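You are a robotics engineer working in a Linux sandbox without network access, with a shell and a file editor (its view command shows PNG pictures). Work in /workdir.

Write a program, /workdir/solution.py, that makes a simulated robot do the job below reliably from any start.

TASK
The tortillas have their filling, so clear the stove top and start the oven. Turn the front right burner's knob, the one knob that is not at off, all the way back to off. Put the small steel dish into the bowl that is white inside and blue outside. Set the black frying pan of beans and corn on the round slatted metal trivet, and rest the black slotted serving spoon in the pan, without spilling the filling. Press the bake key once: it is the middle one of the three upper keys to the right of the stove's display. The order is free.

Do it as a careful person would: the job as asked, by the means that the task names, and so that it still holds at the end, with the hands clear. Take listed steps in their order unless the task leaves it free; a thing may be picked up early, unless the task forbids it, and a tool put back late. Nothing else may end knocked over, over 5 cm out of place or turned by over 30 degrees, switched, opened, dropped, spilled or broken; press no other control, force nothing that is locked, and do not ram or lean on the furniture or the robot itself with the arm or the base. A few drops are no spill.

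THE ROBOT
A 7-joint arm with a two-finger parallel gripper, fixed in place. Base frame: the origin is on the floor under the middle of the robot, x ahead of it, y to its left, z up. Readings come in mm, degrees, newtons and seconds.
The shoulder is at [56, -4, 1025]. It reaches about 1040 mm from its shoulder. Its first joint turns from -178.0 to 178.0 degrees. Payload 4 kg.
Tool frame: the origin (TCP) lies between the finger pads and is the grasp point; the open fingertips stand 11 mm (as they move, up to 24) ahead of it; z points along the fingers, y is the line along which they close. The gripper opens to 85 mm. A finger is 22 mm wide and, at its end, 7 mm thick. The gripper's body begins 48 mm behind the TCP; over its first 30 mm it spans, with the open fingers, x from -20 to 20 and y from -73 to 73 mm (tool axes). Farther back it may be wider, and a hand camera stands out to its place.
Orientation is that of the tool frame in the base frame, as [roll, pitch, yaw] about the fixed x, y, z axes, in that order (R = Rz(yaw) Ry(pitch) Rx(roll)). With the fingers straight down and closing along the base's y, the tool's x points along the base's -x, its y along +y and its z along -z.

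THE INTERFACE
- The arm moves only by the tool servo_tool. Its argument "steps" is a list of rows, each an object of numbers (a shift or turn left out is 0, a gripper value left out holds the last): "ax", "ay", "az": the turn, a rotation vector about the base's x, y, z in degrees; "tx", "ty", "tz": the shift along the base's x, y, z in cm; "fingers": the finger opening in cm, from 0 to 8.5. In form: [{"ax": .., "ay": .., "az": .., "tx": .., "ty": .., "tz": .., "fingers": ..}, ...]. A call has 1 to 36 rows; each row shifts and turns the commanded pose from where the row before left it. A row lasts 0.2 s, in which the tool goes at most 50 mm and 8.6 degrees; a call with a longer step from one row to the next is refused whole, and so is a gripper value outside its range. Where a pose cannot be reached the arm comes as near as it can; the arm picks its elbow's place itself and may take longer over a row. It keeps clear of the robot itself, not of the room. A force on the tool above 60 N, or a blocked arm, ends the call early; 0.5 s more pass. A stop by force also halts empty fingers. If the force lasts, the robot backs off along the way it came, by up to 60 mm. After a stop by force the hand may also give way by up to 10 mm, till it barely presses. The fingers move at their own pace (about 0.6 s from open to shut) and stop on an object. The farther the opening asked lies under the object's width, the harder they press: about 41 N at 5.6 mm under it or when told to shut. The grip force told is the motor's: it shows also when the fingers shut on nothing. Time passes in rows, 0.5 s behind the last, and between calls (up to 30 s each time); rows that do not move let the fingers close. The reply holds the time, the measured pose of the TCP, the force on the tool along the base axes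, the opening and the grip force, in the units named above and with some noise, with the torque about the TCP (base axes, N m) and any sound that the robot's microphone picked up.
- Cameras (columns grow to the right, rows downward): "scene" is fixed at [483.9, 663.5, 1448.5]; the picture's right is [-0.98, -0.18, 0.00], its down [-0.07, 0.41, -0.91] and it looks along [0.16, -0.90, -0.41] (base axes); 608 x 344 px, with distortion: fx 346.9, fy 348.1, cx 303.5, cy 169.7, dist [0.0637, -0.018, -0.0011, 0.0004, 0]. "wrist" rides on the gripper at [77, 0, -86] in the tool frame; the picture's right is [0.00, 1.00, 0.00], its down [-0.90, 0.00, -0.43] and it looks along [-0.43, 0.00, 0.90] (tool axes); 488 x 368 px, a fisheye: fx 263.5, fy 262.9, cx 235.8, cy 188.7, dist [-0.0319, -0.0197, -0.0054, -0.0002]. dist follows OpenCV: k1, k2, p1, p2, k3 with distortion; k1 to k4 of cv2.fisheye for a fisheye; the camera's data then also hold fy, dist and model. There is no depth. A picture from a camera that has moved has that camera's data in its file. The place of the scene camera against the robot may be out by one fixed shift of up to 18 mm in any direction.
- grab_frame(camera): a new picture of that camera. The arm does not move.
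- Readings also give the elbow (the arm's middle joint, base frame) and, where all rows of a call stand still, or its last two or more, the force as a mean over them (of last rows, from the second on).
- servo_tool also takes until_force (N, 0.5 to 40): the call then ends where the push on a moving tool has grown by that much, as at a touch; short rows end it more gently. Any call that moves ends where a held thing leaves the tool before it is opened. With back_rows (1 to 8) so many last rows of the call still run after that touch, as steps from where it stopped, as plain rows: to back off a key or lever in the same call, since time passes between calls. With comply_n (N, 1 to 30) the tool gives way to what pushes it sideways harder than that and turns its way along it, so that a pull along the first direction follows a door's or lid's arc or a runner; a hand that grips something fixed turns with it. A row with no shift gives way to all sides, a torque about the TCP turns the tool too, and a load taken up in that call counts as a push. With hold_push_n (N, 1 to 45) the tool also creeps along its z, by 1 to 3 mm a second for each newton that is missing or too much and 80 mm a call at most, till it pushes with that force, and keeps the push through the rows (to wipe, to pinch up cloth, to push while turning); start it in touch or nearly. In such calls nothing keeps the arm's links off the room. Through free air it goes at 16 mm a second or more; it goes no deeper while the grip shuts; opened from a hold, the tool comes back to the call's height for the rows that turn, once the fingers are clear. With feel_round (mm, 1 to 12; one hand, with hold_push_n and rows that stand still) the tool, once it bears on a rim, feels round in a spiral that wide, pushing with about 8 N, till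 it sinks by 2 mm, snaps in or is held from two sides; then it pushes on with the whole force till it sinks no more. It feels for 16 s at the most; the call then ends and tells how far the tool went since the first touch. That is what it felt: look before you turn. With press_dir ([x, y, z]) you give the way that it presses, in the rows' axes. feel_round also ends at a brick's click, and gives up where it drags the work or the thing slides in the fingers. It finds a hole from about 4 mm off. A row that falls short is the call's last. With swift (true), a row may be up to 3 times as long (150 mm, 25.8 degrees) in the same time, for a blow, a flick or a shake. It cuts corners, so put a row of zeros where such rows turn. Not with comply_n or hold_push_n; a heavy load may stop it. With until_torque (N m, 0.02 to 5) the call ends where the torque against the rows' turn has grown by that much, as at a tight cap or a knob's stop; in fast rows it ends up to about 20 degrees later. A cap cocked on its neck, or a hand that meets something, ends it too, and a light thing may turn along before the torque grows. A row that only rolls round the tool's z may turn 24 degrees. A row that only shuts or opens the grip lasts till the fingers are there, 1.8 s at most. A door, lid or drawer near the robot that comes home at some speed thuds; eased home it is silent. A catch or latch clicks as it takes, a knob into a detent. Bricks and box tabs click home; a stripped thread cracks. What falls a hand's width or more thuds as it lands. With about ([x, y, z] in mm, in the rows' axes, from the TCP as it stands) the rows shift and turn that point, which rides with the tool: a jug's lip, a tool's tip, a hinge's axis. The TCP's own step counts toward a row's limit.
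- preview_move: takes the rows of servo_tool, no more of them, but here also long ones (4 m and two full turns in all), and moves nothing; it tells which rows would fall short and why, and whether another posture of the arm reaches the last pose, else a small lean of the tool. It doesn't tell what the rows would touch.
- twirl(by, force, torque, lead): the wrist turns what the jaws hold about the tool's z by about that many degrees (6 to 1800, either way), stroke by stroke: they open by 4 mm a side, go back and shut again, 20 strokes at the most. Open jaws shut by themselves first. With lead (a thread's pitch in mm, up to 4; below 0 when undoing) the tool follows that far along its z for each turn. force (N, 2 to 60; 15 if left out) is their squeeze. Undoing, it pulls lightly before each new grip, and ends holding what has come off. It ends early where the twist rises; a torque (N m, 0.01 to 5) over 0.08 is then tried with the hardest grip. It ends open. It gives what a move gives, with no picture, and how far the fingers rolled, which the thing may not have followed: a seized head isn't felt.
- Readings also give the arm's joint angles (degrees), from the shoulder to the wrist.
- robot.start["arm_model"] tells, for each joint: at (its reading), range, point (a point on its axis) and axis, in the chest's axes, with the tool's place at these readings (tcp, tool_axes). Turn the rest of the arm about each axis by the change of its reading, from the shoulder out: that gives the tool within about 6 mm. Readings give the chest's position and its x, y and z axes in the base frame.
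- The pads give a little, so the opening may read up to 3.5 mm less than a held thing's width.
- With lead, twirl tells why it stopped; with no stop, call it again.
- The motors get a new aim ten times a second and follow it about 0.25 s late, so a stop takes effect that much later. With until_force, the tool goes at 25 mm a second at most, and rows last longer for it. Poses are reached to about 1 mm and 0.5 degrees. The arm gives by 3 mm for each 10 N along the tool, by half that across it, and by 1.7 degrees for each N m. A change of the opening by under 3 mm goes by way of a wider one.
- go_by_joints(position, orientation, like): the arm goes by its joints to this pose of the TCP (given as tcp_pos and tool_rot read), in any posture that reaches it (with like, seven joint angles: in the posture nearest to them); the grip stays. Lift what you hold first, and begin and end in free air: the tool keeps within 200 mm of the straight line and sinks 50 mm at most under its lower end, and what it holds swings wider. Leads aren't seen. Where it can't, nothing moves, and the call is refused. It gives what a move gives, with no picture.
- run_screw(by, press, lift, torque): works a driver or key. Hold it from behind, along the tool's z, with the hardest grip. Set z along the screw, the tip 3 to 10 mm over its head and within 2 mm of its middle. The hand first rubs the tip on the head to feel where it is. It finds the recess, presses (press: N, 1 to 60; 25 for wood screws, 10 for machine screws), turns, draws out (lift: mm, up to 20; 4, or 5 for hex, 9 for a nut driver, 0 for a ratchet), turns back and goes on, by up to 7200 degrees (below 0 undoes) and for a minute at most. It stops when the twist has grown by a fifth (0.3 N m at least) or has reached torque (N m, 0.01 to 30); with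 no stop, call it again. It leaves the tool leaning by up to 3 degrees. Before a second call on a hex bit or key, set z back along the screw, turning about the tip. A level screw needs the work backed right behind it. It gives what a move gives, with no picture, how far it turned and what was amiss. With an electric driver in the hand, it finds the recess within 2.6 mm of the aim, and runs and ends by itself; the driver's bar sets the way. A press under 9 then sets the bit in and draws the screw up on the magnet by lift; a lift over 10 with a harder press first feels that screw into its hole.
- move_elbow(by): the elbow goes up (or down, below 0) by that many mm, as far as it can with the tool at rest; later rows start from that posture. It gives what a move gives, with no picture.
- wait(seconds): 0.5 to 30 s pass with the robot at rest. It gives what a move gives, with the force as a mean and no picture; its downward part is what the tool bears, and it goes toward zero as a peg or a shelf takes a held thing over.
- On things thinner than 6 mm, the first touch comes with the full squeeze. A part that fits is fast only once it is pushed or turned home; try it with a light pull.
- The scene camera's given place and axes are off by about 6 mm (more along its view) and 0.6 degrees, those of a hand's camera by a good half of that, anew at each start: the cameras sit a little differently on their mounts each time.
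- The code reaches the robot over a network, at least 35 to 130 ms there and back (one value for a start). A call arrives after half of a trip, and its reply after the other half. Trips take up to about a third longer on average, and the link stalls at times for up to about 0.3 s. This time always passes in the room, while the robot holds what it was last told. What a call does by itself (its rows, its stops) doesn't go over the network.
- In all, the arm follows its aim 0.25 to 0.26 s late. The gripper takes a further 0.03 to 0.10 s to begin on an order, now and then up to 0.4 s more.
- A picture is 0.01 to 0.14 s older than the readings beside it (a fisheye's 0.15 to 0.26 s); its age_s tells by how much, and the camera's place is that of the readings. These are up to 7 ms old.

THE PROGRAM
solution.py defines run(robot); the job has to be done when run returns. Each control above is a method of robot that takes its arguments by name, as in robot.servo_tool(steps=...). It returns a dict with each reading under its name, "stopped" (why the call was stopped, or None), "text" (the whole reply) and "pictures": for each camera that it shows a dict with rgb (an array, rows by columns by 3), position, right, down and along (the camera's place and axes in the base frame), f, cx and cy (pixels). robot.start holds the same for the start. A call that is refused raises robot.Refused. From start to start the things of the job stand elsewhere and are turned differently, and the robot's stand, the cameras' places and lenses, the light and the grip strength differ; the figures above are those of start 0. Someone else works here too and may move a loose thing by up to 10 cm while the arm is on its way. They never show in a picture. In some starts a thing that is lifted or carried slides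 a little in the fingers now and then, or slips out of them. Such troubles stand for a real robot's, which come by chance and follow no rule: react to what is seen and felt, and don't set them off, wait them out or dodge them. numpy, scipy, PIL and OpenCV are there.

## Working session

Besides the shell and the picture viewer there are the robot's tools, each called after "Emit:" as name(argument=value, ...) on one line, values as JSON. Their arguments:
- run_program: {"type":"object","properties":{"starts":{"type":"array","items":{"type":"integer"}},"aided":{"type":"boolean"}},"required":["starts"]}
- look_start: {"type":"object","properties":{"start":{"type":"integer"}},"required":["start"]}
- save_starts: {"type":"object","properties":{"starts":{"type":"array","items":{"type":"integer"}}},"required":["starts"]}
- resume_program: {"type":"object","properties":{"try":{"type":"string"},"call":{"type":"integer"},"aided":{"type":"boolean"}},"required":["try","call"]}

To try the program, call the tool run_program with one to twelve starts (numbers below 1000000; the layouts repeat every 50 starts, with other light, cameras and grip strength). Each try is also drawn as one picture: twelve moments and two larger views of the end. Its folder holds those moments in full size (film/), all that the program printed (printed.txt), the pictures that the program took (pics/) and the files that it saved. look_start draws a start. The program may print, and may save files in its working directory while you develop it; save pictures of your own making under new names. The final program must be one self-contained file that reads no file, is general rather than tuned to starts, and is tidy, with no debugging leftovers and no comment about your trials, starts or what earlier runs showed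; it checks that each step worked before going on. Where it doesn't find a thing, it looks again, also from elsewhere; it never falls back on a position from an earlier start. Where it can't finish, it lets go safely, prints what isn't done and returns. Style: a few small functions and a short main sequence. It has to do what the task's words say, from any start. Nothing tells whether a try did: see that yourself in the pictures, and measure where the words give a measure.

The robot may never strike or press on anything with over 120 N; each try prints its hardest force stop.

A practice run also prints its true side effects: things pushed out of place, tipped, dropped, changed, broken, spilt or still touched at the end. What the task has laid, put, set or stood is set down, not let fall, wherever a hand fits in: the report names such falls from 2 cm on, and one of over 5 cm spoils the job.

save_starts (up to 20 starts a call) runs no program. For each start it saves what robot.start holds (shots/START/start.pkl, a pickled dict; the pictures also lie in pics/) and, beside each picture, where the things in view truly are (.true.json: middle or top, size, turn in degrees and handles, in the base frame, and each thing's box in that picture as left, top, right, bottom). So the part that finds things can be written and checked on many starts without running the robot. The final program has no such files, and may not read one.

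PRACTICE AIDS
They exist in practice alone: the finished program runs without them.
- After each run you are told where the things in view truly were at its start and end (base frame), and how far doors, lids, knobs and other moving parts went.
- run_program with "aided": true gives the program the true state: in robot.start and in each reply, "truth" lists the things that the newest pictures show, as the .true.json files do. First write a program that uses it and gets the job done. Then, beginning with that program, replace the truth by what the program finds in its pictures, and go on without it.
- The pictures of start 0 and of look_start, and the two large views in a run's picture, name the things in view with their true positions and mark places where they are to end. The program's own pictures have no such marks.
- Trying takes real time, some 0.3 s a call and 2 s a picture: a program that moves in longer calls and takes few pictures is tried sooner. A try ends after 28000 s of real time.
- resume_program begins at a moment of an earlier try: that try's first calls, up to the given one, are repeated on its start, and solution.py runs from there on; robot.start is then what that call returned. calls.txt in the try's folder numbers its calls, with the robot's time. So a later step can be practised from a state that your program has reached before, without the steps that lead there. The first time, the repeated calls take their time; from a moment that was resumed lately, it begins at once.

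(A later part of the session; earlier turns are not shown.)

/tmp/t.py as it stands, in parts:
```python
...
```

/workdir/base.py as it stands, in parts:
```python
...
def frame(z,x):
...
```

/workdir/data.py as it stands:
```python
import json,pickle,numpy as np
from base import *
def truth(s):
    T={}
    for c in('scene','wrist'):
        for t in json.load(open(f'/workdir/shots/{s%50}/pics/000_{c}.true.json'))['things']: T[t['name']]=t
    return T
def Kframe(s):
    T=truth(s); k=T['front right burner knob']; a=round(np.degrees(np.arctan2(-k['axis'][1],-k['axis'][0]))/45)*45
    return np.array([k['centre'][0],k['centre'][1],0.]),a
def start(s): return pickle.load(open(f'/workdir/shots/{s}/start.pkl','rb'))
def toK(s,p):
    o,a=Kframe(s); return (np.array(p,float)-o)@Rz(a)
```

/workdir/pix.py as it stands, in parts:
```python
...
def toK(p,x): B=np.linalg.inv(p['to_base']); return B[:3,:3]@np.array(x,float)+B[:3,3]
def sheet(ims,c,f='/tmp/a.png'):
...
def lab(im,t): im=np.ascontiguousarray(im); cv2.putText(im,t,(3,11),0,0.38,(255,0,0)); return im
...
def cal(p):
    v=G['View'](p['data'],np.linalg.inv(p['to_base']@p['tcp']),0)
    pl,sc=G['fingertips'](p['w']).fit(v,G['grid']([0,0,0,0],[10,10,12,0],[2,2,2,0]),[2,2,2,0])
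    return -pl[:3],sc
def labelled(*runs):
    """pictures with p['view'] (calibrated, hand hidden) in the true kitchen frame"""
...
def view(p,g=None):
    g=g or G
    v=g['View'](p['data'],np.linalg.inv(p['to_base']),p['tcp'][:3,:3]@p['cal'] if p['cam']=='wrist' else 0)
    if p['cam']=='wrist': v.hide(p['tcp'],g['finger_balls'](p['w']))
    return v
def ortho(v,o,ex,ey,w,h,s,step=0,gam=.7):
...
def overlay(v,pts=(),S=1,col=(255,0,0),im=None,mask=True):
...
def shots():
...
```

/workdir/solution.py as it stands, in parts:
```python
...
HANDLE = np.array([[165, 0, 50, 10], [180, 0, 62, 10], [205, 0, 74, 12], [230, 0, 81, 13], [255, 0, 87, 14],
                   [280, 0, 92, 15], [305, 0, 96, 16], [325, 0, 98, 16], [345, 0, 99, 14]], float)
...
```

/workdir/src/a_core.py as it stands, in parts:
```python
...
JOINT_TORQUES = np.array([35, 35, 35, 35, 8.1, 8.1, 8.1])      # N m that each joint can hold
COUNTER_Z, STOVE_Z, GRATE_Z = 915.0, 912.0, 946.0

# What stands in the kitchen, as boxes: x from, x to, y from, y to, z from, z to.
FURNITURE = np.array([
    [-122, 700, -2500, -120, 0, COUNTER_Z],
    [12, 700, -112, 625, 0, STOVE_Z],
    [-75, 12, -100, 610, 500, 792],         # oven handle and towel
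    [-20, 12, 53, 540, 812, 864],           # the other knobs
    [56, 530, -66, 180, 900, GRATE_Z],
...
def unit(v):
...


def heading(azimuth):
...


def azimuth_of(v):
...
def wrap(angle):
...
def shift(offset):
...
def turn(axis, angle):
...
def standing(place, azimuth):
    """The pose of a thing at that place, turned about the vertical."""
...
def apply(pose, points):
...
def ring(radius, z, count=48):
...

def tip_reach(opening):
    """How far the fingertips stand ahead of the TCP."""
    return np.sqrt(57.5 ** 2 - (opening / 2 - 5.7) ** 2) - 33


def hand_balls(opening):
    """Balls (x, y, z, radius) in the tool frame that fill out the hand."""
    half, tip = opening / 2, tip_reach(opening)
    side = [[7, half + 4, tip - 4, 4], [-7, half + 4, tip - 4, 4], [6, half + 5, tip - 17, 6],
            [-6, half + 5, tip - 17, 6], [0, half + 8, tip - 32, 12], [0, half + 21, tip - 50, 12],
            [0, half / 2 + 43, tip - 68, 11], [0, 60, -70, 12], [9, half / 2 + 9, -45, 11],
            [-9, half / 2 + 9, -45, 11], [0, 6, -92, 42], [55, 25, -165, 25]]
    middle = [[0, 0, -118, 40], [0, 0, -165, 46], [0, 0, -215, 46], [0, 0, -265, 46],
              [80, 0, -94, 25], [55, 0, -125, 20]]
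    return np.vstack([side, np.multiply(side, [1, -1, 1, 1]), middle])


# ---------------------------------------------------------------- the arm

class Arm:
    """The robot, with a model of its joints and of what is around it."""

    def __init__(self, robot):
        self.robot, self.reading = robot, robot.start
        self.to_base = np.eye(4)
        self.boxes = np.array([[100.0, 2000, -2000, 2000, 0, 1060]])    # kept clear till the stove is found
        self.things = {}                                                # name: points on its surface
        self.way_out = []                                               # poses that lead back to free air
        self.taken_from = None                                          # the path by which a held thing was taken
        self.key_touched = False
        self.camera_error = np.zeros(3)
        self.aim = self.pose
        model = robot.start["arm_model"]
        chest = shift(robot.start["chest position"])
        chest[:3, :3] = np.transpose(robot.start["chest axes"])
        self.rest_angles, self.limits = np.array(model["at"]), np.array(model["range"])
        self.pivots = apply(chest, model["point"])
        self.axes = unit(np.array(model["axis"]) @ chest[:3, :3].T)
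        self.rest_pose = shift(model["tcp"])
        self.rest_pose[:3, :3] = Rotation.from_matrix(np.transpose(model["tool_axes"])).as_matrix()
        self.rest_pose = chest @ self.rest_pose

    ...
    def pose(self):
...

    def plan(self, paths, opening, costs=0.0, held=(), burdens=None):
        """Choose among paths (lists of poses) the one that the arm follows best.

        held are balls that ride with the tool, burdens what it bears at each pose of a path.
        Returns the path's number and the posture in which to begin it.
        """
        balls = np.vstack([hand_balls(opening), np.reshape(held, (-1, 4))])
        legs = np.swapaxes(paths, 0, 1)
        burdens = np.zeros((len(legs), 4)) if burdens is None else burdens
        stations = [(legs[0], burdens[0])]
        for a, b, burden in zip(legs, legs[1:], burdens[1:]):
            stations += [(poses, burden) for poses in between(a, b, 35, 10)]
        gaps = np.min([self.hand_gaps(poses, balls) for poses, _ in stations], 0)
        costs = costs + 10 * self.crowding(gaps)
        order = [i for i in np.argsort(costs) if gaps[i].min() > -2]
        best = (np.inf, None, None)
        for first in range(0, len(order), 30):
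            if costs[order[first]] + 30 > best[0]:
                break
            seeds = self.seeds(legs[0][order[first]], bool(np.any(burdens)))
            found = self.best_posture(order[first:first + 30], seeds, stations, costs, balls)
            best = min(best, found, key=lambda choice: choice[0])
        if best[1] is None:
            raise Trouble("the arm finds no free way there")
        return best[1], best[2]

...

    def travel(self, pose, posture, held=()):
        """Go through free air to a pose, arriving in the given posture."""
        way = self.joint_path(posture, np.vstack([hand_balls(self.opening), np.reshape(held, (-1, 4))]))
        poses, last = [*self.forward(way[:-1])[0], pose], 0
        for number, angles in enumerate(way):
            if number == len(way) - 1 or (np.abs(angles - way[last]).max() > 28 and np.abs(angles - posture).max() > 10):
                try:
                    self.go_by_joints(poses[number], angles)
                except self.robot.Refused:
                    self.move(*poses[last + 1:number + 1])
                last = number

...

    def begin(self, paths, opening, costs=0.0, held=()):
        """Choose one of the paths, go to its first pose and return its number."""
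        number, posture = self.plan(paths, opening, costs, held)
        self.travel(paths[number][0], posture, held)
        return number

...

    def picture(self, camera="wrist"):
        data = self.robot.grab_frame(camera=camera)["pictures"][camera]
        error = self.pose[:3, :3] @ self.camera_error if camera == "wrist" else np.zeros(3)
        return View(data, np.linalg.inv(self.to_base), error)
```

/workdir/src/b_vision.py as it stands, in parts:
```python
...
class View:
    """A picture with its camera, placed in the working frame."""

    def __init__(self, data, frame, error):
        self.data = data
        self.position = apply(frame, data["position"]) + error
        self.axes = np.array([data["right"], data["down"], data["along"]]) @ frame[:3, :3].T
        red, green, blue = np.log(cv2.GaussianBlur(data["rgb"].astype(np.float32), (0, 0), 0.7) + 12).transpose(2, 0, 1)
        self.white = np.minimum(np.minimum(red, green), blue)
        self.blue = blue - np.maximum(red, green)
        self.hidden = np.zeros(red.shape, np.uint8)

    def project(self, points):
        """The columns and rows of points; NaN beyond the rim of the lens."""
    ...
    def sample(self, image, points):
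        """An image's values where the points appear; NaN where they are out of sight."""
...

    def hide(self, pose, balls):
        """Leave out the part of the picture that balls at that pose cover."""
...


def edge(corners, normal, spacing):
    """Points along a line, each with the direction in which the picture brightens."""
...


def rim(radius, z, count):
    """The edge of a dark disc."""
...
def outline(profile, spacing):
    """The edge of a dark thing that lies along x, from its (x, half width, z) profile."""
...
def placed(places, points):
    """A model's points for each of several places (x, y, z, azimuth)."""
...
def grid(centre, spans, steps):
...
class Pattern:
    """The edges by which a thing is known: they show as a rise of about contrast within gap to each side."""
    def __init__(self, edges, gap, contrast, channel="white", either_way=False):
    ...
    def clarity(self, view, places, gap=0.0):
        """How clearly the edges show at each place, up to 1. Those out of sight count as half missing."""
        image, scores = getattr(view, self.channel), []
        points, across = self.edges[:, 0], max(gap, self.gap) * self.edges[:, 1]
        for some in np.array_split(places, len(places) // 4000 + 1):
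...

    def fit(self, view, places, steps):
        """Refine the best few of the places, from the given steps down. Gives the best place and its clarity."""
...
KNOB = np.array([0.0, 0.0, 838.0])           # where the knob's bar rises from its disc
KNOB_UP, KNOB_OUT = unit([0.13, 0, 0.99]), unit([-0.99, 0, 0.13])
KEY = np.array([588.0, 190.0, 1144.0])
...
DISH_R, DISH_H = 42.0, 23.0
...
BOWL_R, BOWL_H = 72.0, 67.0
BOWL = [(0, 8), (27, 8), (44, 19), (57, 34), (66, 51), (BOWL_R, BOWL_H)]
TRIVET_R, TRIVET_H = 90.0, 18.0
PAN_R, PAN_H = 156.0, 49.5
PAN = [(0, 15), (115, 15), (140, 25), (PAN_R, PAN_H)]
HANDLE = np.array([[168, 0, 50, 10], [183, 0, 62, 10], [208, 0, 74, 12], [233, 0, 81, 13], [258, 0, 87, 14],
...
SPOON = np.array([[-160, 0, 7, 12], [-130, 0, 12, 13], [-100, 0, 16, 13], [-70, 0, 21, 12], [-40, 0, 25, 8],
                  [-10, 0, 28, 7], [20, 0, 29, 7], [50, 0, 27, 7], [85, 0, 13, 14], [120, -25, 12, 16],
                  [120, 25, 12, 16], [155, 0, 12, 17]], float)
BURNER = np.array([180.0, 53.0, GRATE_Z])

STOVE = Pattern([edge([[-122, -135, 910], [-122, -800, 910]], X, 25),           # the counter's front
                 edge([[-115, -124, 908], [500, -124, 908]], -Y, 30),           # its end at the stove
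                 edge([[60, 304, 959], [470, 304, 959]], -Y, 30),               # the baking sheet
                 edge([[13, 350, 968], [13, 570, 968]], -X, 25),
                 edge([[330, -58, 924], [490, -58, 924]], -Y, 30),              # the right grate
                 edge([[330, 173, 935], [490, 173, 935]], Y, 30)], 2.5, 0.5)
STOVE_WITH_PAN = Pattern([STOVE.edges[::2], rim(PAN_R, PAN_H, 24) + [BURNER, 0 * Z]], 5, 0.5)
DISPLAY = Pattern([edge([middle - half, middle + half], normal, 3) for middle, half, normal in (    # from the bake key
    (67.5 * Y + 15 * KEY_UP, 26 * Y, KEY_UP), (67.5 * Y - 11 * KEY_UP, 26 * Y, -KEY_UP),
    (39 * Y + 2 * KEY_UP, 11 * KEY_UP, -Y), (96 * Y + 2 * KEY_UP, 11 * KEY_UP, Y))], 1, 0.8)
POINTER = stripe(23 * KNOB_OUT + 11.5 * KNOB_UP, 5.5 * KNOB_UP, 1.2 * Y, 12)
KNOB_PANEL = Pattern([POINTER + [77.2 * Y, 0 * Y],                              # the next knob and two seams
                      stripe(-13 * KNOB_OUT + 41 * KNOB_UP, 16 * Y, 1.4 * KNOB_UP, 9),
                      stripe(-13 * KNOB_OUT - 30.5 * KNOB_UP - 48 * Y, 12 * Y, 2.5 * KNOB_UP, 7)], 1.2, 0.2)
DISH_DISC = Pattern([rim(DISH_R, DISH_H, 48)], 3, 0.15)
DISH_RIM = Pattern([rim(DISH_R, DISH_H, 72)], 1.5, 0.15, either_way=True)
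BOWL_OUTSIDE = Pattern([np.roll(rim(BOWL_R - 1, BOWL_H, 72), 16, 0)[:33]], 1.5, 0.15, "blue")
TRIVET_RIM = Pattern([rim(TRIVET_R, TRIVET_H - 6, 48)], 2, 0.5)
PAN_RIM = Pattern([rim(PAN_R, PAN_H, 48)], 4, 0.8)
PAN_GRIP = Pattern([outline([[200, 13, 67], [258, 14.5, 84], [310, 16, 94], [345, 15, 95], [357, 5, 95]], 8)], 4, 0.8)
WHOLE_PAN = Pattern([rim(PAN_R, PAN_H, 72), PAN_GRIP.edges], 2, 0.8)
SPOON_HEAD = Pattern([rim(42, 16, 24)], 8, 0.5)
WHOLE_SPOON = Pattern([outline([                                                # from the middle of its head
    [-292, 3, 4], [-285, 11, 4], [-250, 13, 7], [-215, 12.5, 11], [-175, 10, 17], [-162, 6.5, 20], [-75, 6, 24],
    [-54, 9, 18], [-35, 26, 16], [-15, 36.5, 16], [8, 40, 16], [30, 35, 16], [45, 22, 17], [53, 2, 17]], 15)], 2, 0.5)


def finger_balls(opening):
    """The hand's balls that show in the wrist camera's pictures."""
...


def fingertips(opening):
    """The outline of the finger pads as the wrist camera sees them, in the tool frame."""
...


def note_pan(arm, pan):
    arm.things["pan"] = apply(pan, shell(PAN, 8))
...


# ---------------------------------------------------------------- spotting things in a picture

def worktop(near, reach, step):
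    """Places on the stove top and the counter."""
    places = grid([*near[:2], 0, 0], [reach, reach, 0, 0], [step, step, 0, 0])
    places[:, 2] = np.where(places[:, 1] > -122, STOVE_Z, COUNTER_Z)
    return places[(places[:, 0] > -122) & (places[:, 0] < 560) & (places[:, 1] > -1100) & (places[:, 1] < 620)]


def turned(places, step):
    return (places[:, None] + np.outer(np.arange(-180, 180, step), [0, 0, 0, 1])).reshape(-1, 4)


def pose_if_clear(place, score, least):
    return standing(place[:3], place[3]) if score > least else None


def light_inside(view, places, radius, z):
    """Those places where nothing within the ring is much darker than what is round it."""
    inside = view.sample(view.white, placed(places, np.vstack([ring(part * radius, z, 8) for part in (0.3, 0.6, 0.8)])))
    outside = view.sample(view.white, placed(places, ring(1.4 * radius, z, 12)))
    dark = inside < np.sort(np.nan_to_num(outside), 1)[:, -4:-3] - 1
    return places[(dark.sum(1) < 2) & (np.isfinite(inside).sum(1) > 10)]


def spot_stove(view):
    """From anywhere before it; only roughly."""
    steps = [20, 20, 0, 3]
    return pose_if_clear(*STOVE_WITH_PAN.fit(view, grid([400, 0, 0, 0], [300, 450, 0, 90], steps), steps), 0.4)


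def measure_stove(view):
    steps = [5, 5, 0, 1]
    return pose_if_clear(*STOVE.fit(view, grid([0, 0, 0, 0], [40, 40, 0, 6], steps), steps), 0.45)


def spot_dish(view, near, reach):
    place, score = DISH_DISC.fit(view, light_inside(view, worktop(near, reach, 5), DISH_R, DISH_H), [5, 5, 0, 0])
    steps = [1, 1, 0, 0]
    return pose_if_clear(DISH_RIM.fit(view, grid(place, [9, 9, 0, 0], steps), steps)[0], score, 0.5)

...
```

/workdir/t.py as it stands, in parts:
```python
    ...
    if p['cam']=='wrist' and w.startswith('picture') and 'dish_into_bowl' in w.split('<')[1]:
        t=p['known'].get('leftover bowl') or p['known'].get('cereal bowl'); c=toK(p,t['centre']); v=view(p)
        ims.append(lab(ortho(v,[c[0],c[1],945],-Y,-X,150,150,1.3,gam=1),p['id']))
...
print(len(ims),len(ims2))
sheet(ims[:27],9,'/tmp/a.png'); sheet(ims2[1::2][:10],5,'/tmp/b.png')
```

View /tmp/a.png

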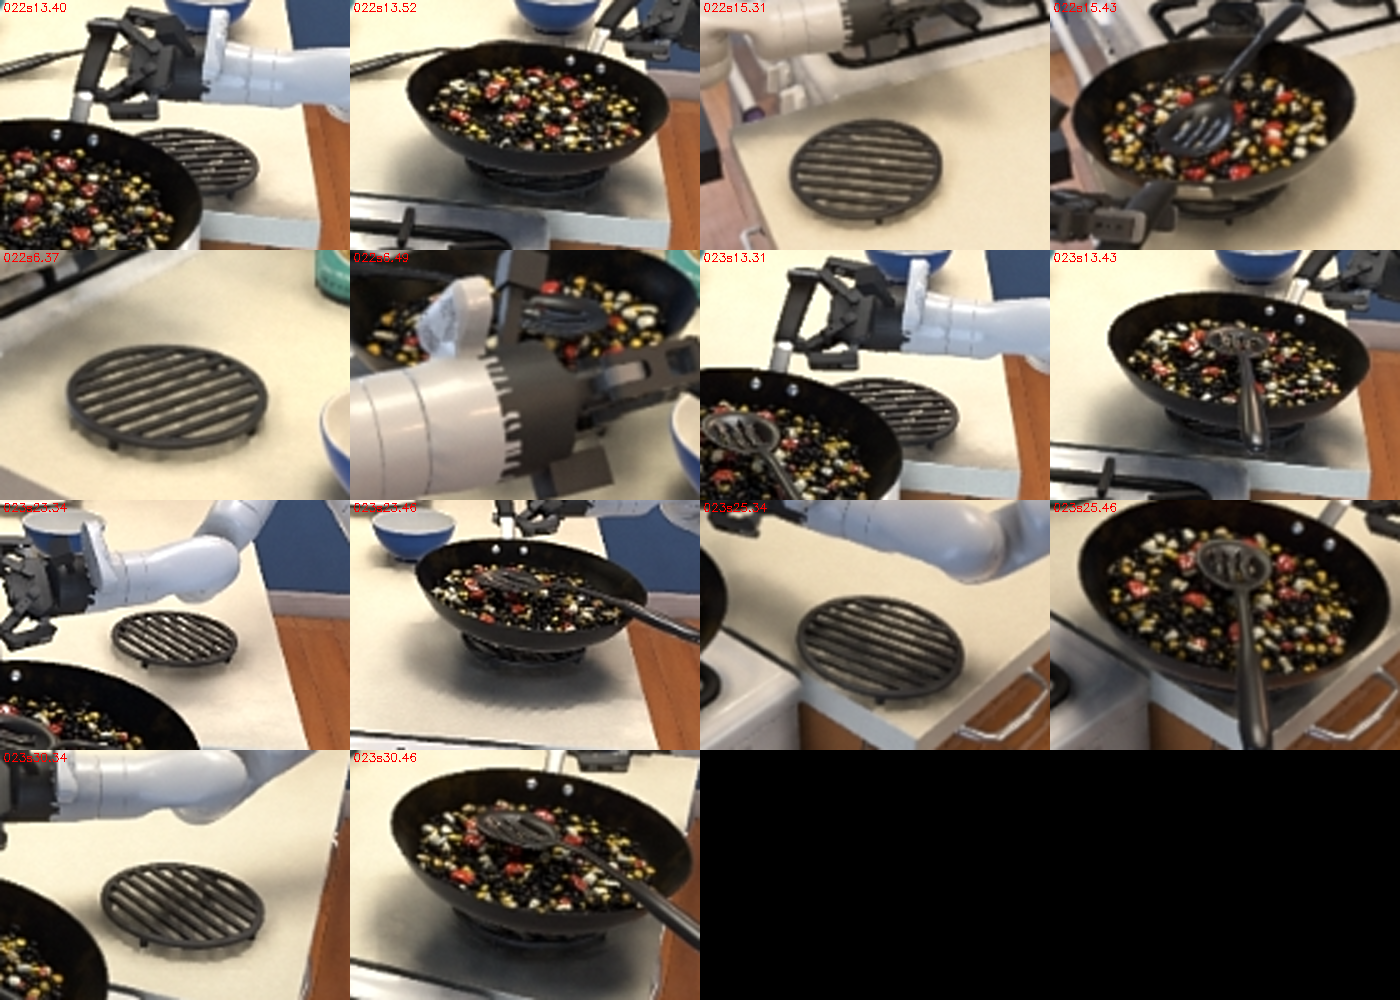

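View /tmp/b.png

```text
The path /tmp/b.png does not exist. Please provide a valid path.
```

```bash
cd /workdir && sed -i "s/t\['centre'\]/t.get('centre',t.get('top'))/" t.py && sed -i "s#sheet(ims\[:27\],9,'/tmp/a.png'); sheet(ims2\[1::2\]\[:10\],5,'/tmp/b.png')#sheet(ims[:24],8,'/tmp/a.png'); sheet(ims2[1::2][:10],5,'/tmp/b.png'); a=cv2.imread('/tmp/a.png'); b=cv2.imread('/tmp/b.png'); cv2.imwrite('/tmp/a.png',np.vstack([np.pad(a,((0,0),(0,50),(0,0))),b]))#" t.py && OMP_NUM_THREADS=1 timeout 300 python3 t.py
```

```text
{90.0}
41 36
```

View /tmp/a.png

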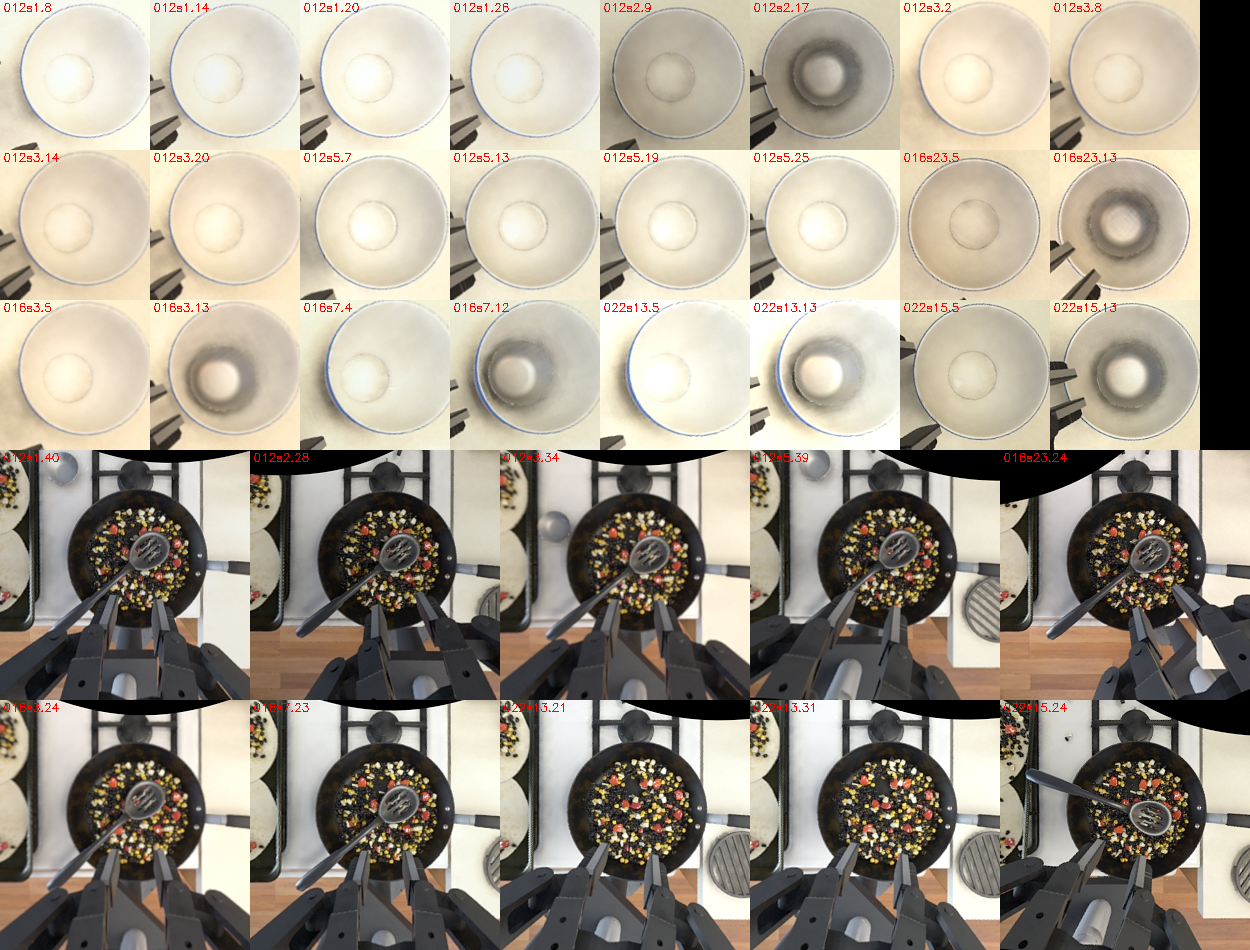

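```bash
cd /workdir && cp -r src src_ctx2 && python3 - <<'E'
import re
def sub(f,a,b,n=1):
    s=open(f).read(); assert s.count(a)>=1,(f,a); open(f,'w').write(s.replace(a,b) if n==0 else s.replace(a,b,n))
A='src/a_core.py'
sub(A,'''        self.things = {}                                                # name: points on its surface
''','''        self.things = {}                                                # name: points on its surface
        self.held = NOTHING                                             # balls that ride with the tool
''')
sub(A,'''COUNTER_Z, STOVE_Z, GRATE_Z = 915.0, 912.0, 946.0
''','''COUNTER_Z, STOVE_Z, GRATE_Z = 915.0, 912.0, 946.0
NOTHING = np.zeros((0, 4))
''')
sub(A,'''    def plan(self, paths, opening, costs=0.0, held=(), burdens=None):''','''    def plan(self, paths, opening, costs=0.0, held=NOTHING, burdens=None):''')
sub(A,'''        balls = np.vstack([hand_balls(opening), np.reshape(held, (-1, 4))])
        legs''','''        balls = np.vstack([hand_balls(opening), held])
        legs''')
sub(A,'''    def travel(self, pose, posture, held=()):''','''    def travel(self, pose, posture):''')
sub(A,'''np.vstack([hand_balls(self.opening), np.reshape(held, (-1, 4))]))''','''np.vstack([hand_balls(self.opening), self.held]))''')
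sub(A,'''    def begin(self, paths, opening, costs=0.0, held=()):''','''    def begin(self, paths, opening, costs=0.0):''')
sub(A,'''self.plan(paths, opening, costs, held)
        self.travel(paths[number][0], posture, held)''','''self.plan(paths, opening, costs, self.held)
        self.travel(paths[number][0], posture)''')
sub(A,'''    def picture(self, camera="wrist"):
        data = self.robot.grab_frame(camera=camera)["pictures"][camera]
        error = self.pose[:3, :3] @ self.camera_error if camera == "wrist" else np.zeros(3)
        return View(data, np.linalg.inv(self.to_base), error)
''','''    # -------- looking

    def picture(self):
        """What the wrist camera sees past the fingers and what they hold."""
        view = self.view("wrist")
        view.position += self.pose[:3, :3] @ self.camera_error
        for points in surfaces(np.vstack([finger_balls(self.opening), self.held])):
            view.hide(apply(self.pose, points))
        return view

    def view(self, camera, frame=np.eye(4)):
        return View(self.robot.grab_frame(camera=camera)["pictures"][camera], np.linalg.inv(self.to_base @ frame))
''')
sub(A,'''def tip_reach(opening):''','''def surfaces(balls):
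    """Points on each of the balls (x, y, z, radius)."""
    directions = unit([d for d in itertools.product((-1, 0, 1), repeat=3) if any(d)])
    return balls[:, None, :3] + balls[:, None, 3:] * directions


def tip_reach(opening):''')
sub(A,'''    return np.vstack([side, np.multiply(side, [1, -1, 1, 1]), middle])
''','''    return np.vstack([side, np.multiply(side, [1, -1, 1, 1]), middle])


def finger_balls(opening):
    """Those that show in the wrist camera's pictures, with a margin."""
    balls = hand_balls(opening)
    return np.vstack([balls[(balls[:, 0] < 20) & (balls[:, 2] > -100)], [0, 0, -70, 28]]) + [0, 0, 0, 5]
''')
B='src/b_vision.py'
sub(B,'''    def __init__(self, data, frame, error):
        self.data = data
        self.position = apply(frame, data["position"]) + error
''','''    def __init__(self, data, frame):
        self.data = data
        self.position = apply(frame, data["position"])
''')
s=open(B).read()
a=s.index('    def hide(self'); b=s.index('def edge(')
s=s[:a]+'''    def hide(self, points):
        """Leave out the part of the picture that a thing with these points covers."""
        pixels = np.transpose(self.project(points))
        pixels = pixels[np.isfinite(pixels[:, 0])].round().astype(np.int32)
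        if len(pixels) > 2:
            cv2.fillConvexPoly(self.hidden, cv2.convexHull(pixels), 1)


'''+s[b:]
a=s.index('def finger_balls'); b=s.index('def fingertips')
s=s[:a]+s[b:]
open(B,'w').write(s)
P='pix.py'
sub(P,"np.linalg.inv(p['to_base']@p['tcp']),0)","np.linalg.inv(p['to_base']@p['tcp']))")
sub(P,"""    v=g['View'](p['data'],np.linalg.inv(p['to_base']),p['tcp'][:3,:3]@p['cal'] if p['cam']=='wrist' else 0)
    if p['cam']=='wrist': v.hide(p['tcp'],g['finger_balls'](p['w']))""","""    v=g['View'](p['data'],np.linalg.inv(p['to_base']))
    if p['cam']=='wrist':
        v.position+=p['tcp'][:3,:3]@p['cal']
        for q in g['surfaces'](np.vstack([g['finger_balls'](p['w']),p.get('held',np.zeros((0,4)))])): v.hide(g['apply'](p['tcp'],q))""")
E
cat > t.py <<'E'
from pix import *
import data
globals().update(G)
def truepan(p):
    t=p['known']['frying pan']; c=toK(p,t['centre']); a=t['yaw']-azimuth_of(p['to_base'][:3,0]); return standing(apply(standing(c,a),[-98,0,-53]),a-5.5)
TAIL=outline([[-292,3,4],[-285,11,4],[-250,13,7],[-215,12.5,11],[-200,11.5,13]],8)
R=[];R2=[]
for p in labelled('012','016','022','023'):
    w=p['where']
    if p['cam']!='wrist': continue
    if w.startswith('picture') and 'dish_into_bowl' in w.split('<')[1]:
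        t=p['known'].get('leftover bowl') or p['known'].get('cereal bowl'); c=toK(p,t.get('centre',t.get('top'))); v=view(p); c[2]=915
        d=p['known'].get('small steel dish'); inn=bool(d) and np.linalg.norm(toK(p,d['centre'])[:2]-c[:2])<40
        a=v.sample(v.white,c+ring(36,28)); b=v.sample(v.white,c+ring(64,50))
        R.append((inn,round(np.nanpercentile(b,50)-np.nanpercentile(a,30),2)))
    if w.startswith('picture') and 'spoon_into_pan' in w.split('<')[1] or 'look_at' in w.split('<')[1] and 'pan_onto' in w and 'find_pan' in w:
        v=view(p); pan=truepan(p); d=p['known'].get('black slotted spoon'); cs=toK(p,d['centre']) if d else None
        inn=bool(d) and cs[2]>950
        r,g,bl=np.log(cv2.GaussianBlur(v.data['rgb'].astype(np.float32),(0,0),.7)+12).transpose(2,0,1); v.red=r
        out=[]
        for ch in('white','red'):
            P=Pattern([TAIL],3,.4,ch)
            pl=np.array([[*(pan[:3,3]+heading(az)*ahead+heading(az+90)*left+55*Z),az] for az in azimuth_of(pan[:3,0])+np.arange(-120,121,2) for ahead in(15,35,55) for left in(-20,0,20)])
            q,sc=P.fit(v,pl,[6,6,0,2]); out+=[round(sc,2),round(wrap(q[3]-azimuth_of(pan[:3,0])))]
        R2.append((inn,*out,p['id'],round(cs[2]-pan[2,3]) if d else 0))
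print(sorted(x[1] for x in R if x[0]),sorted(x[1] for x in R if not x[0]))
for r in sorted([r for r in R2 if r[0]],key=lambda r:r[3])[:14]: print(*r)
for r in sorted([r for r in R2 if not r[0]],key=lambda r:-r[3])[:6]: print(*r)
print(len(R2))
E
OMP_NUM_THREADS=1 timeout 500 python3 t.py 2>&1 | sed 's/np.float32//g;s/np.float64//g'
```

```text
[(0.35), (0.38), (0.4), (0.41), (0.43), (0.44), (0.44), (0.44), (0.44), (0.45), (0.45), (0.49), (0.49), (0.51)] [(-0.1), (-0.1), (-0.09), (-0.09), (-0.09), (-0.08), (-0.08), (-0.08), (-0.08), (-0.08), (-0.07), (-0.07), (-0.05), (-0.05), (-0.05), (-0.05), (-0.05), (-0.05), (-0.05), (-0.05), (-0.04), (-0.04), (-0.02), (-0.0), (0.03), (0.03), (0.04)]
True 0.41 -94 0.41 -115 023s30.29 48
True 0.44 -67 0.44 -101 012s1.40 48
True 0.45 -70 0.44 -70 022s6.32 48
True 0.45 -70 0.45 -70 012s5.39 48
True 0.46 -70 0.45 -69 022s6.30 48
True 0.47 -68 0.46 -68 012s1.42 48
True 0.46 -70 0.46 -70 012s5.41 48
True 0.45 -69 0.47 -100 022s6.31 48
True 0.46 97 0.48 96 012s2.34 47
True 0.52 101 0.51 100 023s25.29 48
True 0.5 -100 0.51 94 023s30.28 48
True 0.49 100 0.52 99 023s23.29 48
True 0.52 -71 0.53 -71 012s5.40 48
True 0.53 -96 0.54 46 012s2.33 47
False 0.51 -97 0.54 -97 016s23.16 -16
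False 0.53 -97 0.54 -97 022s30.15 -16
False 0.52 -97 0.54 -97 023s30.15 -16
False 0.5 -98 0.53 -98 023s23.15 -16
False 0.5 -98 0.52 -98 022s23.16 -16
False 0.49 -100 0.51 -99 012s2.20 -16
140
```

```bash
cd /workdir && python3 - <<'E'
B='src/b_vision.py'
s=open(B).read()
a=s.index('def note_pan')
s=s[:a]+'''# ---------------------------------------------------------------- spotting things in a picture

def worktop(near, reach, step, radius=0.0):
    """Places on the stove top and the counter that have room for a thing of that radius."""
    places = grid([*near[:2], 0, 0], [reach, reach, 0, 0], [step, step, 0, 0])
    x, y = places[:, :2].T
    places[:, 2] = np.where(y > -122, STOVE_Z, COUNTER_Z)
    free = (np.hypot(x - near[0], y - near[1]) < reach) & (x > np.where(y > -122, 12, -122)) & (y < 620)
    for box in FURNITURE[(FURNITURE[:, 4] < 950) & (FURNITURE[:, 5] > 950 - 10 * (radius > 0))]:
        free &= (x < box[0] - radius) | (x > box[1] + radius) | (y < box[2] - radius) | (y > box[3] + radius)
    return places[free]


def turned(places, step):
    return (places[:, None] + np.outer(np.arange(-180, 180, step), [0, 0, 0, 1])).reshape(-1, 4)


def pose_if_clear(place, score, least):
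    return standing(place[:3], place[3]) if score > least else None


def light_inside(view, places, radius, z):
    """Those places where nothing within the ring is much darker than what is round it."""
    inside = view.sample(view.white, placed(places, np.vstack([ring(part * radius, z, 8) for part in (0.3, 0.6, 0.8)])))
    outside = view.sample(view.white, placed(places, ring(1.4 * radius, z, 12)))
    dark = inside < np.sort(np.nan_to_num(outside), 1)[:, -4:-3] - 1
    return places[(dark.sum(1) < 2) & (np.isfinite(inside).sum(1) > 10)]


def spot_stove(view):
    """From anywhere before it; only roughly."""
    steps = [20, 20, 0, 3]
    return pose_if_clear(*STOVE_WITH_PAN.fit(view, grid([400, 0, 0, 0], [300, 450, 0, 90], steps), steps), 0.4)


def measure_stove(view):
    steps = [5, 5, 0, 1]
    return pose_if_clear(*STOVE.fit(view, grid([0, 0, 0, 0], [40, 40, 0, 6], steps), steps), 0.45)


def measure_fingers(view, opening):
    """How far the fingertips seem to be from their place in the tool frame."""
    steps = [2, 2, 2, 0]
    return pose_if_clear(*fingertips(opening).fit(view, grid([0, 0, 0, 0], [10, 10, 12, 0], steps), steps), 0.55)


def spot_dish(view, near, reach):
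    places = light_inside(view, worktop(near, reach, 5, 25), DISH_R, DISH_H)
    place, score = DISH_DISC.fit(view, places, [5, 5, 0, 0])
    steps = [1, 1, 0, 0]
    return pose_if_clear(DISH_RIM.fit(view, grid(place, [9, 9, 0, 0], steps), steps)[0], score, 0.5)


def spot_bowl(view, near, reach):
    """Goes by the blue outside under the near half of its rim."""
    places = light_inside(view, worktop(near, reach, 4, 50), BOWL_R, BOWL_H)
    places[:, 3] = azimuth_of((view.position - places[:, :3]).T)
    return pose_if_clear(*BOWL_OUTSIDE.fit(view, places, [4, 4, 0, 0]), 0.4)


def spot_trivet(view, near, reach):
    return pose_if_clear(*TRIVET_RIM.fit(view, worktop(near, reach, 6, 60), [6, 6, 0, 0]), 0.5)


def spot_spoon(view, near, reach):
    places = worktop(near, reach + 120, 6, 10)
    heads = places[np.argsort(-SPOON_HEAD.clarity(view, places))[:150]]
    place, score = WHOLE_SPOON.fit(view, turned(heads, 2), [6, 6, 0, 2])
    place[:3] -= SPOON_HEAD_X * heading(place[3])
    return pose_if_clear(place, score, 0.5)


def spot_pan(view, near, reach):
    places = worktop(near, reach, 10)
    places[:, 2] = np.where(places[:, 1] > -70, GRATE_Z, TRIVET_Z)
    place, _ = PAN_RIM.fit(view, places, [10, 10, 0, 0])
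    place, grip = PAN_GRIP.fit(view, turned(place[None], 1), [0, 0, 0, 1])
    place, score = WHOLE_PAN.fit(view, place[None], [3, 3, 6, 1])
    place[2] = min(GRATE_Z, TRIVET_Z, COUNTER_Z, key=lambda level: abs(level - place[2]))
    return pose_if_clear(place, min(score, grip), 0.35)


def spot_key(view):
    steps = [3, 3, 0, 0]
    return pose_if_clear(*DISPLAY.fit(view, grid([*KEY, 0], [25, 25, 0, 0], steps), steps), 0.6)


def spot_knob(view):
    """The knob's place and how far it is turned from off, or None."""
    steps, angles = [1, 1, 0, 0], np.arange(-10, 190, 0.5)
    place, score = KNOB_PANEL.fit(view, grid([*KNOB, 0], [12, 12, 0, 0], steps), steps)
    scores = [Pattern([apply(turn(KNOB_OUT, angle), POINTER)], 1.2, 0.3).clarity(view, place[None])[0] for angle in angles]
    return (place[:3], angles[np.argmax(scores)]) if min(score, max(scores)) > 0.25 else None


def shows_dish(view, bowl):
    """Whether a grey ring lies in the white bowl."""
    wall, floor = (view.sample(view.white, bowl[:3, 3] + ring(radius, z)) for radius, z in ((64, 50), (36, 28)))
    return np.nanmedian(wall) - np.nanpercentile(floor, 30) > 0.18


def shows_spoon(view, spoon):
    """Whether the end of the spoon's handle is about where that pose has it."""
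    steps = [6, 6, 0, 3]
    places = grid([*apply(spoon, SPOON[1, :3]) - 12 * Z, azimuth_of(spoon[:3, 0])], [48, 48, 0, 18], steps)
    return SPOON_TAIL.fit(view, places, steps)[1] > 0.6
'''
s=s.replace('''WHOLE_SPOON = Pattern([outline([                                                # from the middle of its head
    [-292, 3, 4], [-285, 11, 4], [-250, 13, 7], [-215, 12.5, 11], [-175, 10, 17], [-162, 6.5, 20], [-75, 6, 24],
    [-54, 9, 18], [-35, 26, 16], [-15, 36.5, 16], [8, 40, 16], [30, 35, 16], [45, 22, 17], [53, 2, 17]], 15)], 2, 0.5)
''','''SPOON_OUTLINE = np.array([                                                      # from the middle of its head
    [-292, 3, 4], [-285, 11, 4], [-250, 13, 7], [-215, 12.5, 11], [-175, 10, 17], [-162, 6.5, 20], [-75, 6, 24],
    [-54, 9, 18], [-35, 26, 16], [-15, 36.5, 16], [8, 40, 16], [30, 35, 16], [45, 22, 17], [53, 2, 17]])
WHOLE_SPOON = Pattern([outline(SPOON_OUTLINE, 15)], 2, 0.5)
SPOON_TAIL = Pattern([outline(SPOON_OUTLINE[:4] + 250 * X, 6)], 3, 0.3)
''')
s=s.replace('''BURNER = np.array([180.0, 53.0, GRATE_Z])
''','''SPOON_HEAD_X = 120.0
BURNER = np.array([180.0, 53.0, GRATE_Z])
''')
s=s.replace('''TRIVET_R, TRIVET_H = 90.0, 18.0
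''','''TRIVET_R, TRIVET_H = 90.0, 18.0
TRIVET_Z = COUNTER_Z + TRIVET_H
''')
s=s.replace("PAN_RIM = Pattern([rim(PAN_R, PAN_H, 48)], 4, 0.8)","PAN_RIM = Pattern([rim(PAN_R, PAN_H - 2.5, 48)], 4, 0.8)").replace("WHOLE_PAN = Pattern([rim(PAN_R, PAN_H, 72)","WHOLE_PAN = Pattern([rim(PAN_R, PAN_H - 2.5, 72)")
s=s.replace('''        image, scores = getattr(view, self.channel), []
''','''        image, scores = getattr(view, self.channel), []
''')
open(B,'w').write(s)
E
cat > t.py <<'E'
from pix import *
import data
globals().update(G)
def truepan(p):
    t=p['known']['frying pan']; c=toK(p,t['centre']); a=t['yaw']-azimuth_of(p['to_base'][:3,0]); return standing(apply(standing(c,a),[-98,0,-53]),a-5.5)
def sight(v,P,c):
    st=[8,8,0,0]; g=max(P.gap,1.0*np.linalg.norm(v.position-c)/v.data['f'])
    Q=Pattern([P.edges],g,P.contrast,P.channel)
    pl,sc=Q.fit(v,grid([*c,0],[140,140,0,0],st),st); return pl[:2]-c[:2],round(float(sc),2)
out=[]
for p in shots():
    v=View(p['scene'],np.linalg.inv(p['to_base']))
    t=toK(p,p['known']['trivet']['centre'])-9*Z
    out.append('%d T%s %.2f P%s %.2f'%(p['s'],*[x.round() if i%2==0 else x for i,x in enumerate(sight(v,TRIVET_RIM,t)+sight(v,PAN_RIM,truepan(p)[:3,3]))]))
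print(' | '.join(out))
by={}
for p in labelled('022','023'):
    if p['cam']=='scene': by.setdefault(p['id'].split('.')[0],[]).append(p)
for r,P in by.items():
    t=toK(P[0],P[0]['known']['trivet']['centre'])-9*Z
    print(r,*['%s%.2f'%(a.round(),b) for a,b in [sight(view(p),TRIVET_RIM,t) for p in P]])
E
OMP_NUM_THREADS=1 timeout 500 python3 t.py 2>&1 | sed 's/\. \+/ /g;s/\.\]/]/g;s/\[ */[/g'
```

```text
0 T[-16 -22] 0.62 P[-16 -18] 0.78 | 1 T[-7 -4] 0.59 P[-6 -13] 0.54 | 2 T[-20 30] 0.52 P[-20 28] 0.57 | 3 T[-6 -2] 0.68 P[-7 -8] 0.81 | 4 T[-10 -7] 0.55 P[-10 1] 0.74 | 5 T[-0 12] 0.66 P[-4 12] 0.94 | 6 T[3 12] 0.58 P[-6 2] 0.21 | 7 T[-10 -8] 0.72 P[-18 -52] 0.24 | 8 T[-2 15] 0.68 P[5 5] 0.59 | 9 T[-10 21] 0.65 P[-12 9] 0.69 | 10 T[-3 11] 0.68 P[-8 10] 0.38 | 11 T[16 -10] 0.74 P[10 -13] 0.30 | 12 T[6 10] 0.87 P[4 12] 0.91 | 13 T[-12 28] 0.53 P[-8 23] 0.70 | 14 T[-12 16] 0.60 P[-10 16] 0.25 | 15 T[-21 -21] 0.76 P[-28 -34] 0.28 | 16 T[-1 -52] 0.50 P[3 -12] 0.53 | 17 T[-10 2] 0.73 P[-12 -8] 0.23 | 18 T[6 -16] 0.75 P[5 -26] 0.39 | 19 T[13 16] 0.66 P[14 15] 0.31 | 20 T[0 -22] 0.62 P[4 -19] 0.84 | 21 T[-8 -14] 0.81 P[-12 -34] 0.33 | 22 T[49 -50] 0.35 P[39 -12] 0.54 | 23 T[6 -41] 0.49 P[11 -29] 0.75 | 24 T[3 -35] 0.37 P[14 -32] 0.48 | 25 T[5 -10] 0.48 P[12 -8] 0.54 | 26 T[-3 -24] 0.71 P[4 -16] 0.42 | 27 T[-25 -14] 0.57 P[-22 -16] 0.60 | 28 T[-9 -4] 0.81 P[-18 -10] 0.38 | 29 T[14 -13] 0.33 P[13 10] 0.70 | 30 T[-7 5] 0.74 P[-6 -2] 0.81 | 31 T[12 30] 0.46 P[28 52] 0.27 | 32 T[-10 28] 0.73 P[-12 15] 0.73 | 33 T[18 -7] 0.74 P[20 -8] 0.44 | 34 T[-10 -13] 0.47 P[-4 2] 0.74 | 35 T[15 -12] 0.50 P[12 -2] 0.88 | 36 T[8 -14] 0.75 P[2 -28] 0.35 | 37 T[-6 11] 0.59 P[-1 20] 0.55 | 38 T[-25 11] 0.63 P[-21 2] 0.71 | 39 T[-4 -5] 0.53 P[-3 -3] 0.64
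022s13 [-14 26]0.45 [0 19]0.41 [102 79]0.42 [132 -123]0.44 [88 48]0.41 [62 -3]0.40 [-9 17]0.39
022s15 [-21 -21]0.72 [-21 -21]0.73 [-21 -21]0.77 [-21 -20]0.62 [-21 -21]0.57 [-22 -20]0.32 [128 99]0.38
022s6 [3 12]0.56 [4 12]0.54 [4 12]0.59 [3 12]0.46 [2 10]0.33 [0 11]0.24 [133 -56]0.22
023s13 [-9 29]0.48 [-12 26]0.40 [1 -9]0.36 [97 -144]0.37 [82 47]0.34 [-71 -138]0.34 [41 -56]0.33
023s23 [6 -41]0.48 [6 -49]0.42 [4 -51]0.44 [107 -136]0.38 [135 -42]0.37 [48 -51]0.37 [25 -141]0.34
023s25 [10 -12]0.51 [8 -11]0.49 [10 -11]0.36 [130 -49]0.29 [2 -6]0.38 [144 19]0.33 [114 -30]0.37
023s30 [-7 6]0.73 [-7 5]0.54 [64 7]0.33 [69 -61]0.30 [74 23]0.35 [68 15]0.30 [74 -85]0.30
```

```bash
cd /workdir && cat > t.py <<'E'
from pix import *
import data
globals().update(G)
def truepan(p):
    t=p['known']['frying pan']; c=toK(p,t['centre']); a=t['yaw']-azimuth_of(p['to_base'][:3,0]); return standing(apply(standing(c,a),[-98,0,-53]),a-5.5)
ims=[];seen=set()
for p in labelled('022','023'):
    r=p['id'].split('.')[0]
    if p['cam']=='wrist' and 'carry_pan' in p['where'] and r not in seen:
        seen.add(r); v=view(p); ims.append(lab(overlay(v,apply(truepan(p),np.vstack([PAN_GRIP.edges[:,0],PAN_RIM.edges[:,0]])),mask=False),p['id']))
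sheet(ims[:3],3)
E
OMP_NUM_THREADS=1 timeout 500 python3 t.py
```

```text
(no output)
```

View /tmp/a.png

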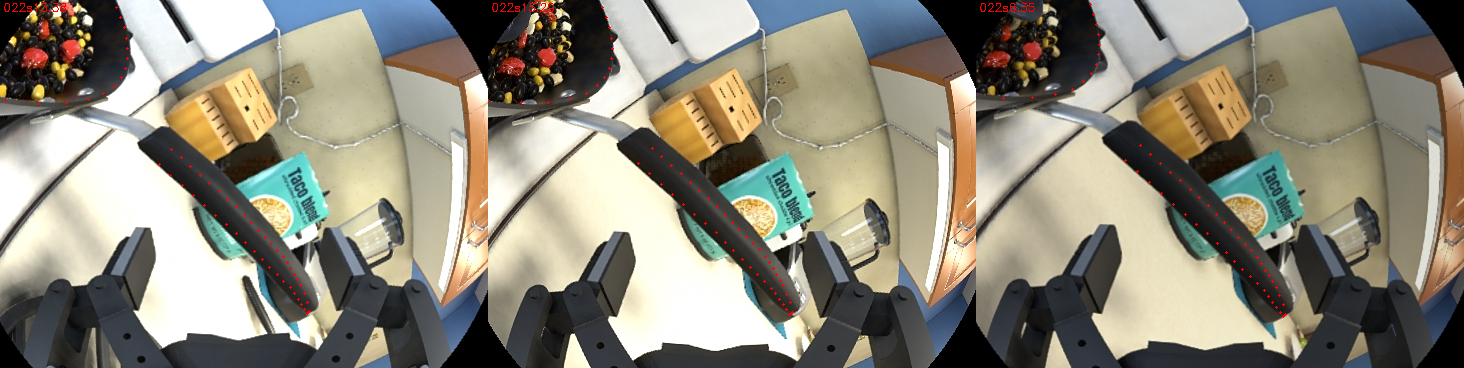

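```bash
cd /workdir && cat > t.py <<'E'
from pix import *
import data
globals().update(G)
def truepan(p):
    t=p['known']['frying pan']; c=toK(p,t['centre']); a=t['yaw']-azimuth_of(p['to_base'][:3,0]); return standing(apply(standing(c,a),[-98,0,-53]),a-5.5)
seen=set()
def test(v,pan):
    grip=v.sample(v.white,apply(pan,HANDLE[2:7,:3])); neck=v.sample(v.white,apply(pan,grid([182,0,58],[3,0,6],[3,0,2])))
    return np.nanmedian(neck)-np.nanmax(grip)
for p in labelled('016','022','023'):
    r=p['id'].split('.')[0]
    if p['cam']=='wrist' and 'carry_pan' in p['where'] and r not in seen:
        seen.add(r); v=view(p); T=truepan(p)
        print(r,v.sample(v.white,apply(T,HANDLE[:,:3])),'%.2f'%test(v,T),'small',min(round(float(test(v,T@shift(5*heading(a)+dz*Z))),2) for a in range(0,360,45) for dz in(-3,3)),'moved',[round(float(test(v,T@shift(30*heading(a)))),1) for a in range(0,360,45)],max(round(float(test(v,T@shift(d*heading(a)))),1) for a in range(0,360,15) for d in(45,60,80,100)))
E
OMP_NUM_THREADS=1 timeout 500 python3 t.py 2>&1 | grep -v -i warn
```

```text
  return np.nanmedian(neck)-np.nanmax(grip)
016s3 [5.4 5.1 3.8 4.1 4.3 4.3 4.4 4.4 nan] 0.66 small 0.49 moved [1.2, -0.7, 0.0, 0.2, -1.7, -1.0, 0.1, 0.1] 1.4
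016s7 [4.9 5.  3.9 4.2 4.3 4.4 4.5 4.4 nan] 0.60 small 0.5 moved [1.3, -0.8, -0.1, 0.3, -1.2, -0.9, -0.0, 0.3] 1.4
022s13 [5.  5.2 4.1 4.2 4.4 4.4 4.5 4.4 nan] 0.78 small 0.51 moved [1.4, -0.9, 1.0, 0.2, -1.0, -0.8, 0.0, 0.2] 1.5
022s15 [5.1 5.1 4.  4.2 4.4 4.5 4.5 4.4 nan] 0.65 small 0.49 moved [1.4, -0.8, 0.4, 0.3, -1.6, -0.9, -0.1, 0.1] 1.4
022s6 [4.9 5.  3.8 3.9 4.  4.1 4.1 4.1 nan] 0.89 small 0.61 moved [1.5, -0.8, 0.6, 0.2, -1.5, -0.8, 0.0, 0.1] 1.5
023s13 [5.  5.1 4.  4.2 4.4 4.4 4.5 4.4 nan] 0.69 small 0.51 moved [1.3, -0.8, 0.6, 0.1, -1.0, -0.8, 0.0, 0.2] 1.4
023s23 [4.6 4.9 3.9 4.2 4.2 4.1 4.2 4.2 nan] 0.78 small -0.31 moved [1.3, -0.5, -1.1, -1.4, -1.4, -0.9, -1.7, 0.2] 1.4
023s25 [4.7 5.1 4.  4.2 4.4 4.4 4.5 4.5 4.4] 0.60 small 0.3 moved [1.2, -0.7, 0.3, -0.8, -0.4, -0.9, 0.1, 0.1] 1.5
023s30 [4.6 5.  4.  4.2 4.4 4.2 4.4 4.4 nan] 0.65 small -0.13 moved [1.5, -0.4, -0.9, -1.2, -0.6, -0.8, -1.6, 0.1] 1.6
```

```bash
cd /workdir && cat > t.py <<'E'
from pix import *
import data
globals().update(G)
def truepan(p):
    t=p['known']['frying pan']; c=toK(p,t['centre']); a=t['yaw']-azimuth_of(p['to_base'][:3,0]); return standing(apply(standing(c,a),[-98,0,-53]),a-5.5)
ims=[];seen=set()
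for p in labelled('023'):
    r=p['id'].split('.')[0]
    if p['cam']=='wrist' and 'carry_pan' in p['where'] and r not in seen:
        seen.add(r); v=view(p); T=truepan(p)
        ims.append(lab(ortho(v,apply(T,[260,0,80]),T[:3,0],-Z,640,280,0.35,10),p['id']))
sheet(ims[:4],2)
E
OMP_NUM_THREADS=1 timeout 500 python3 t.py
```

```text
(no output)
```

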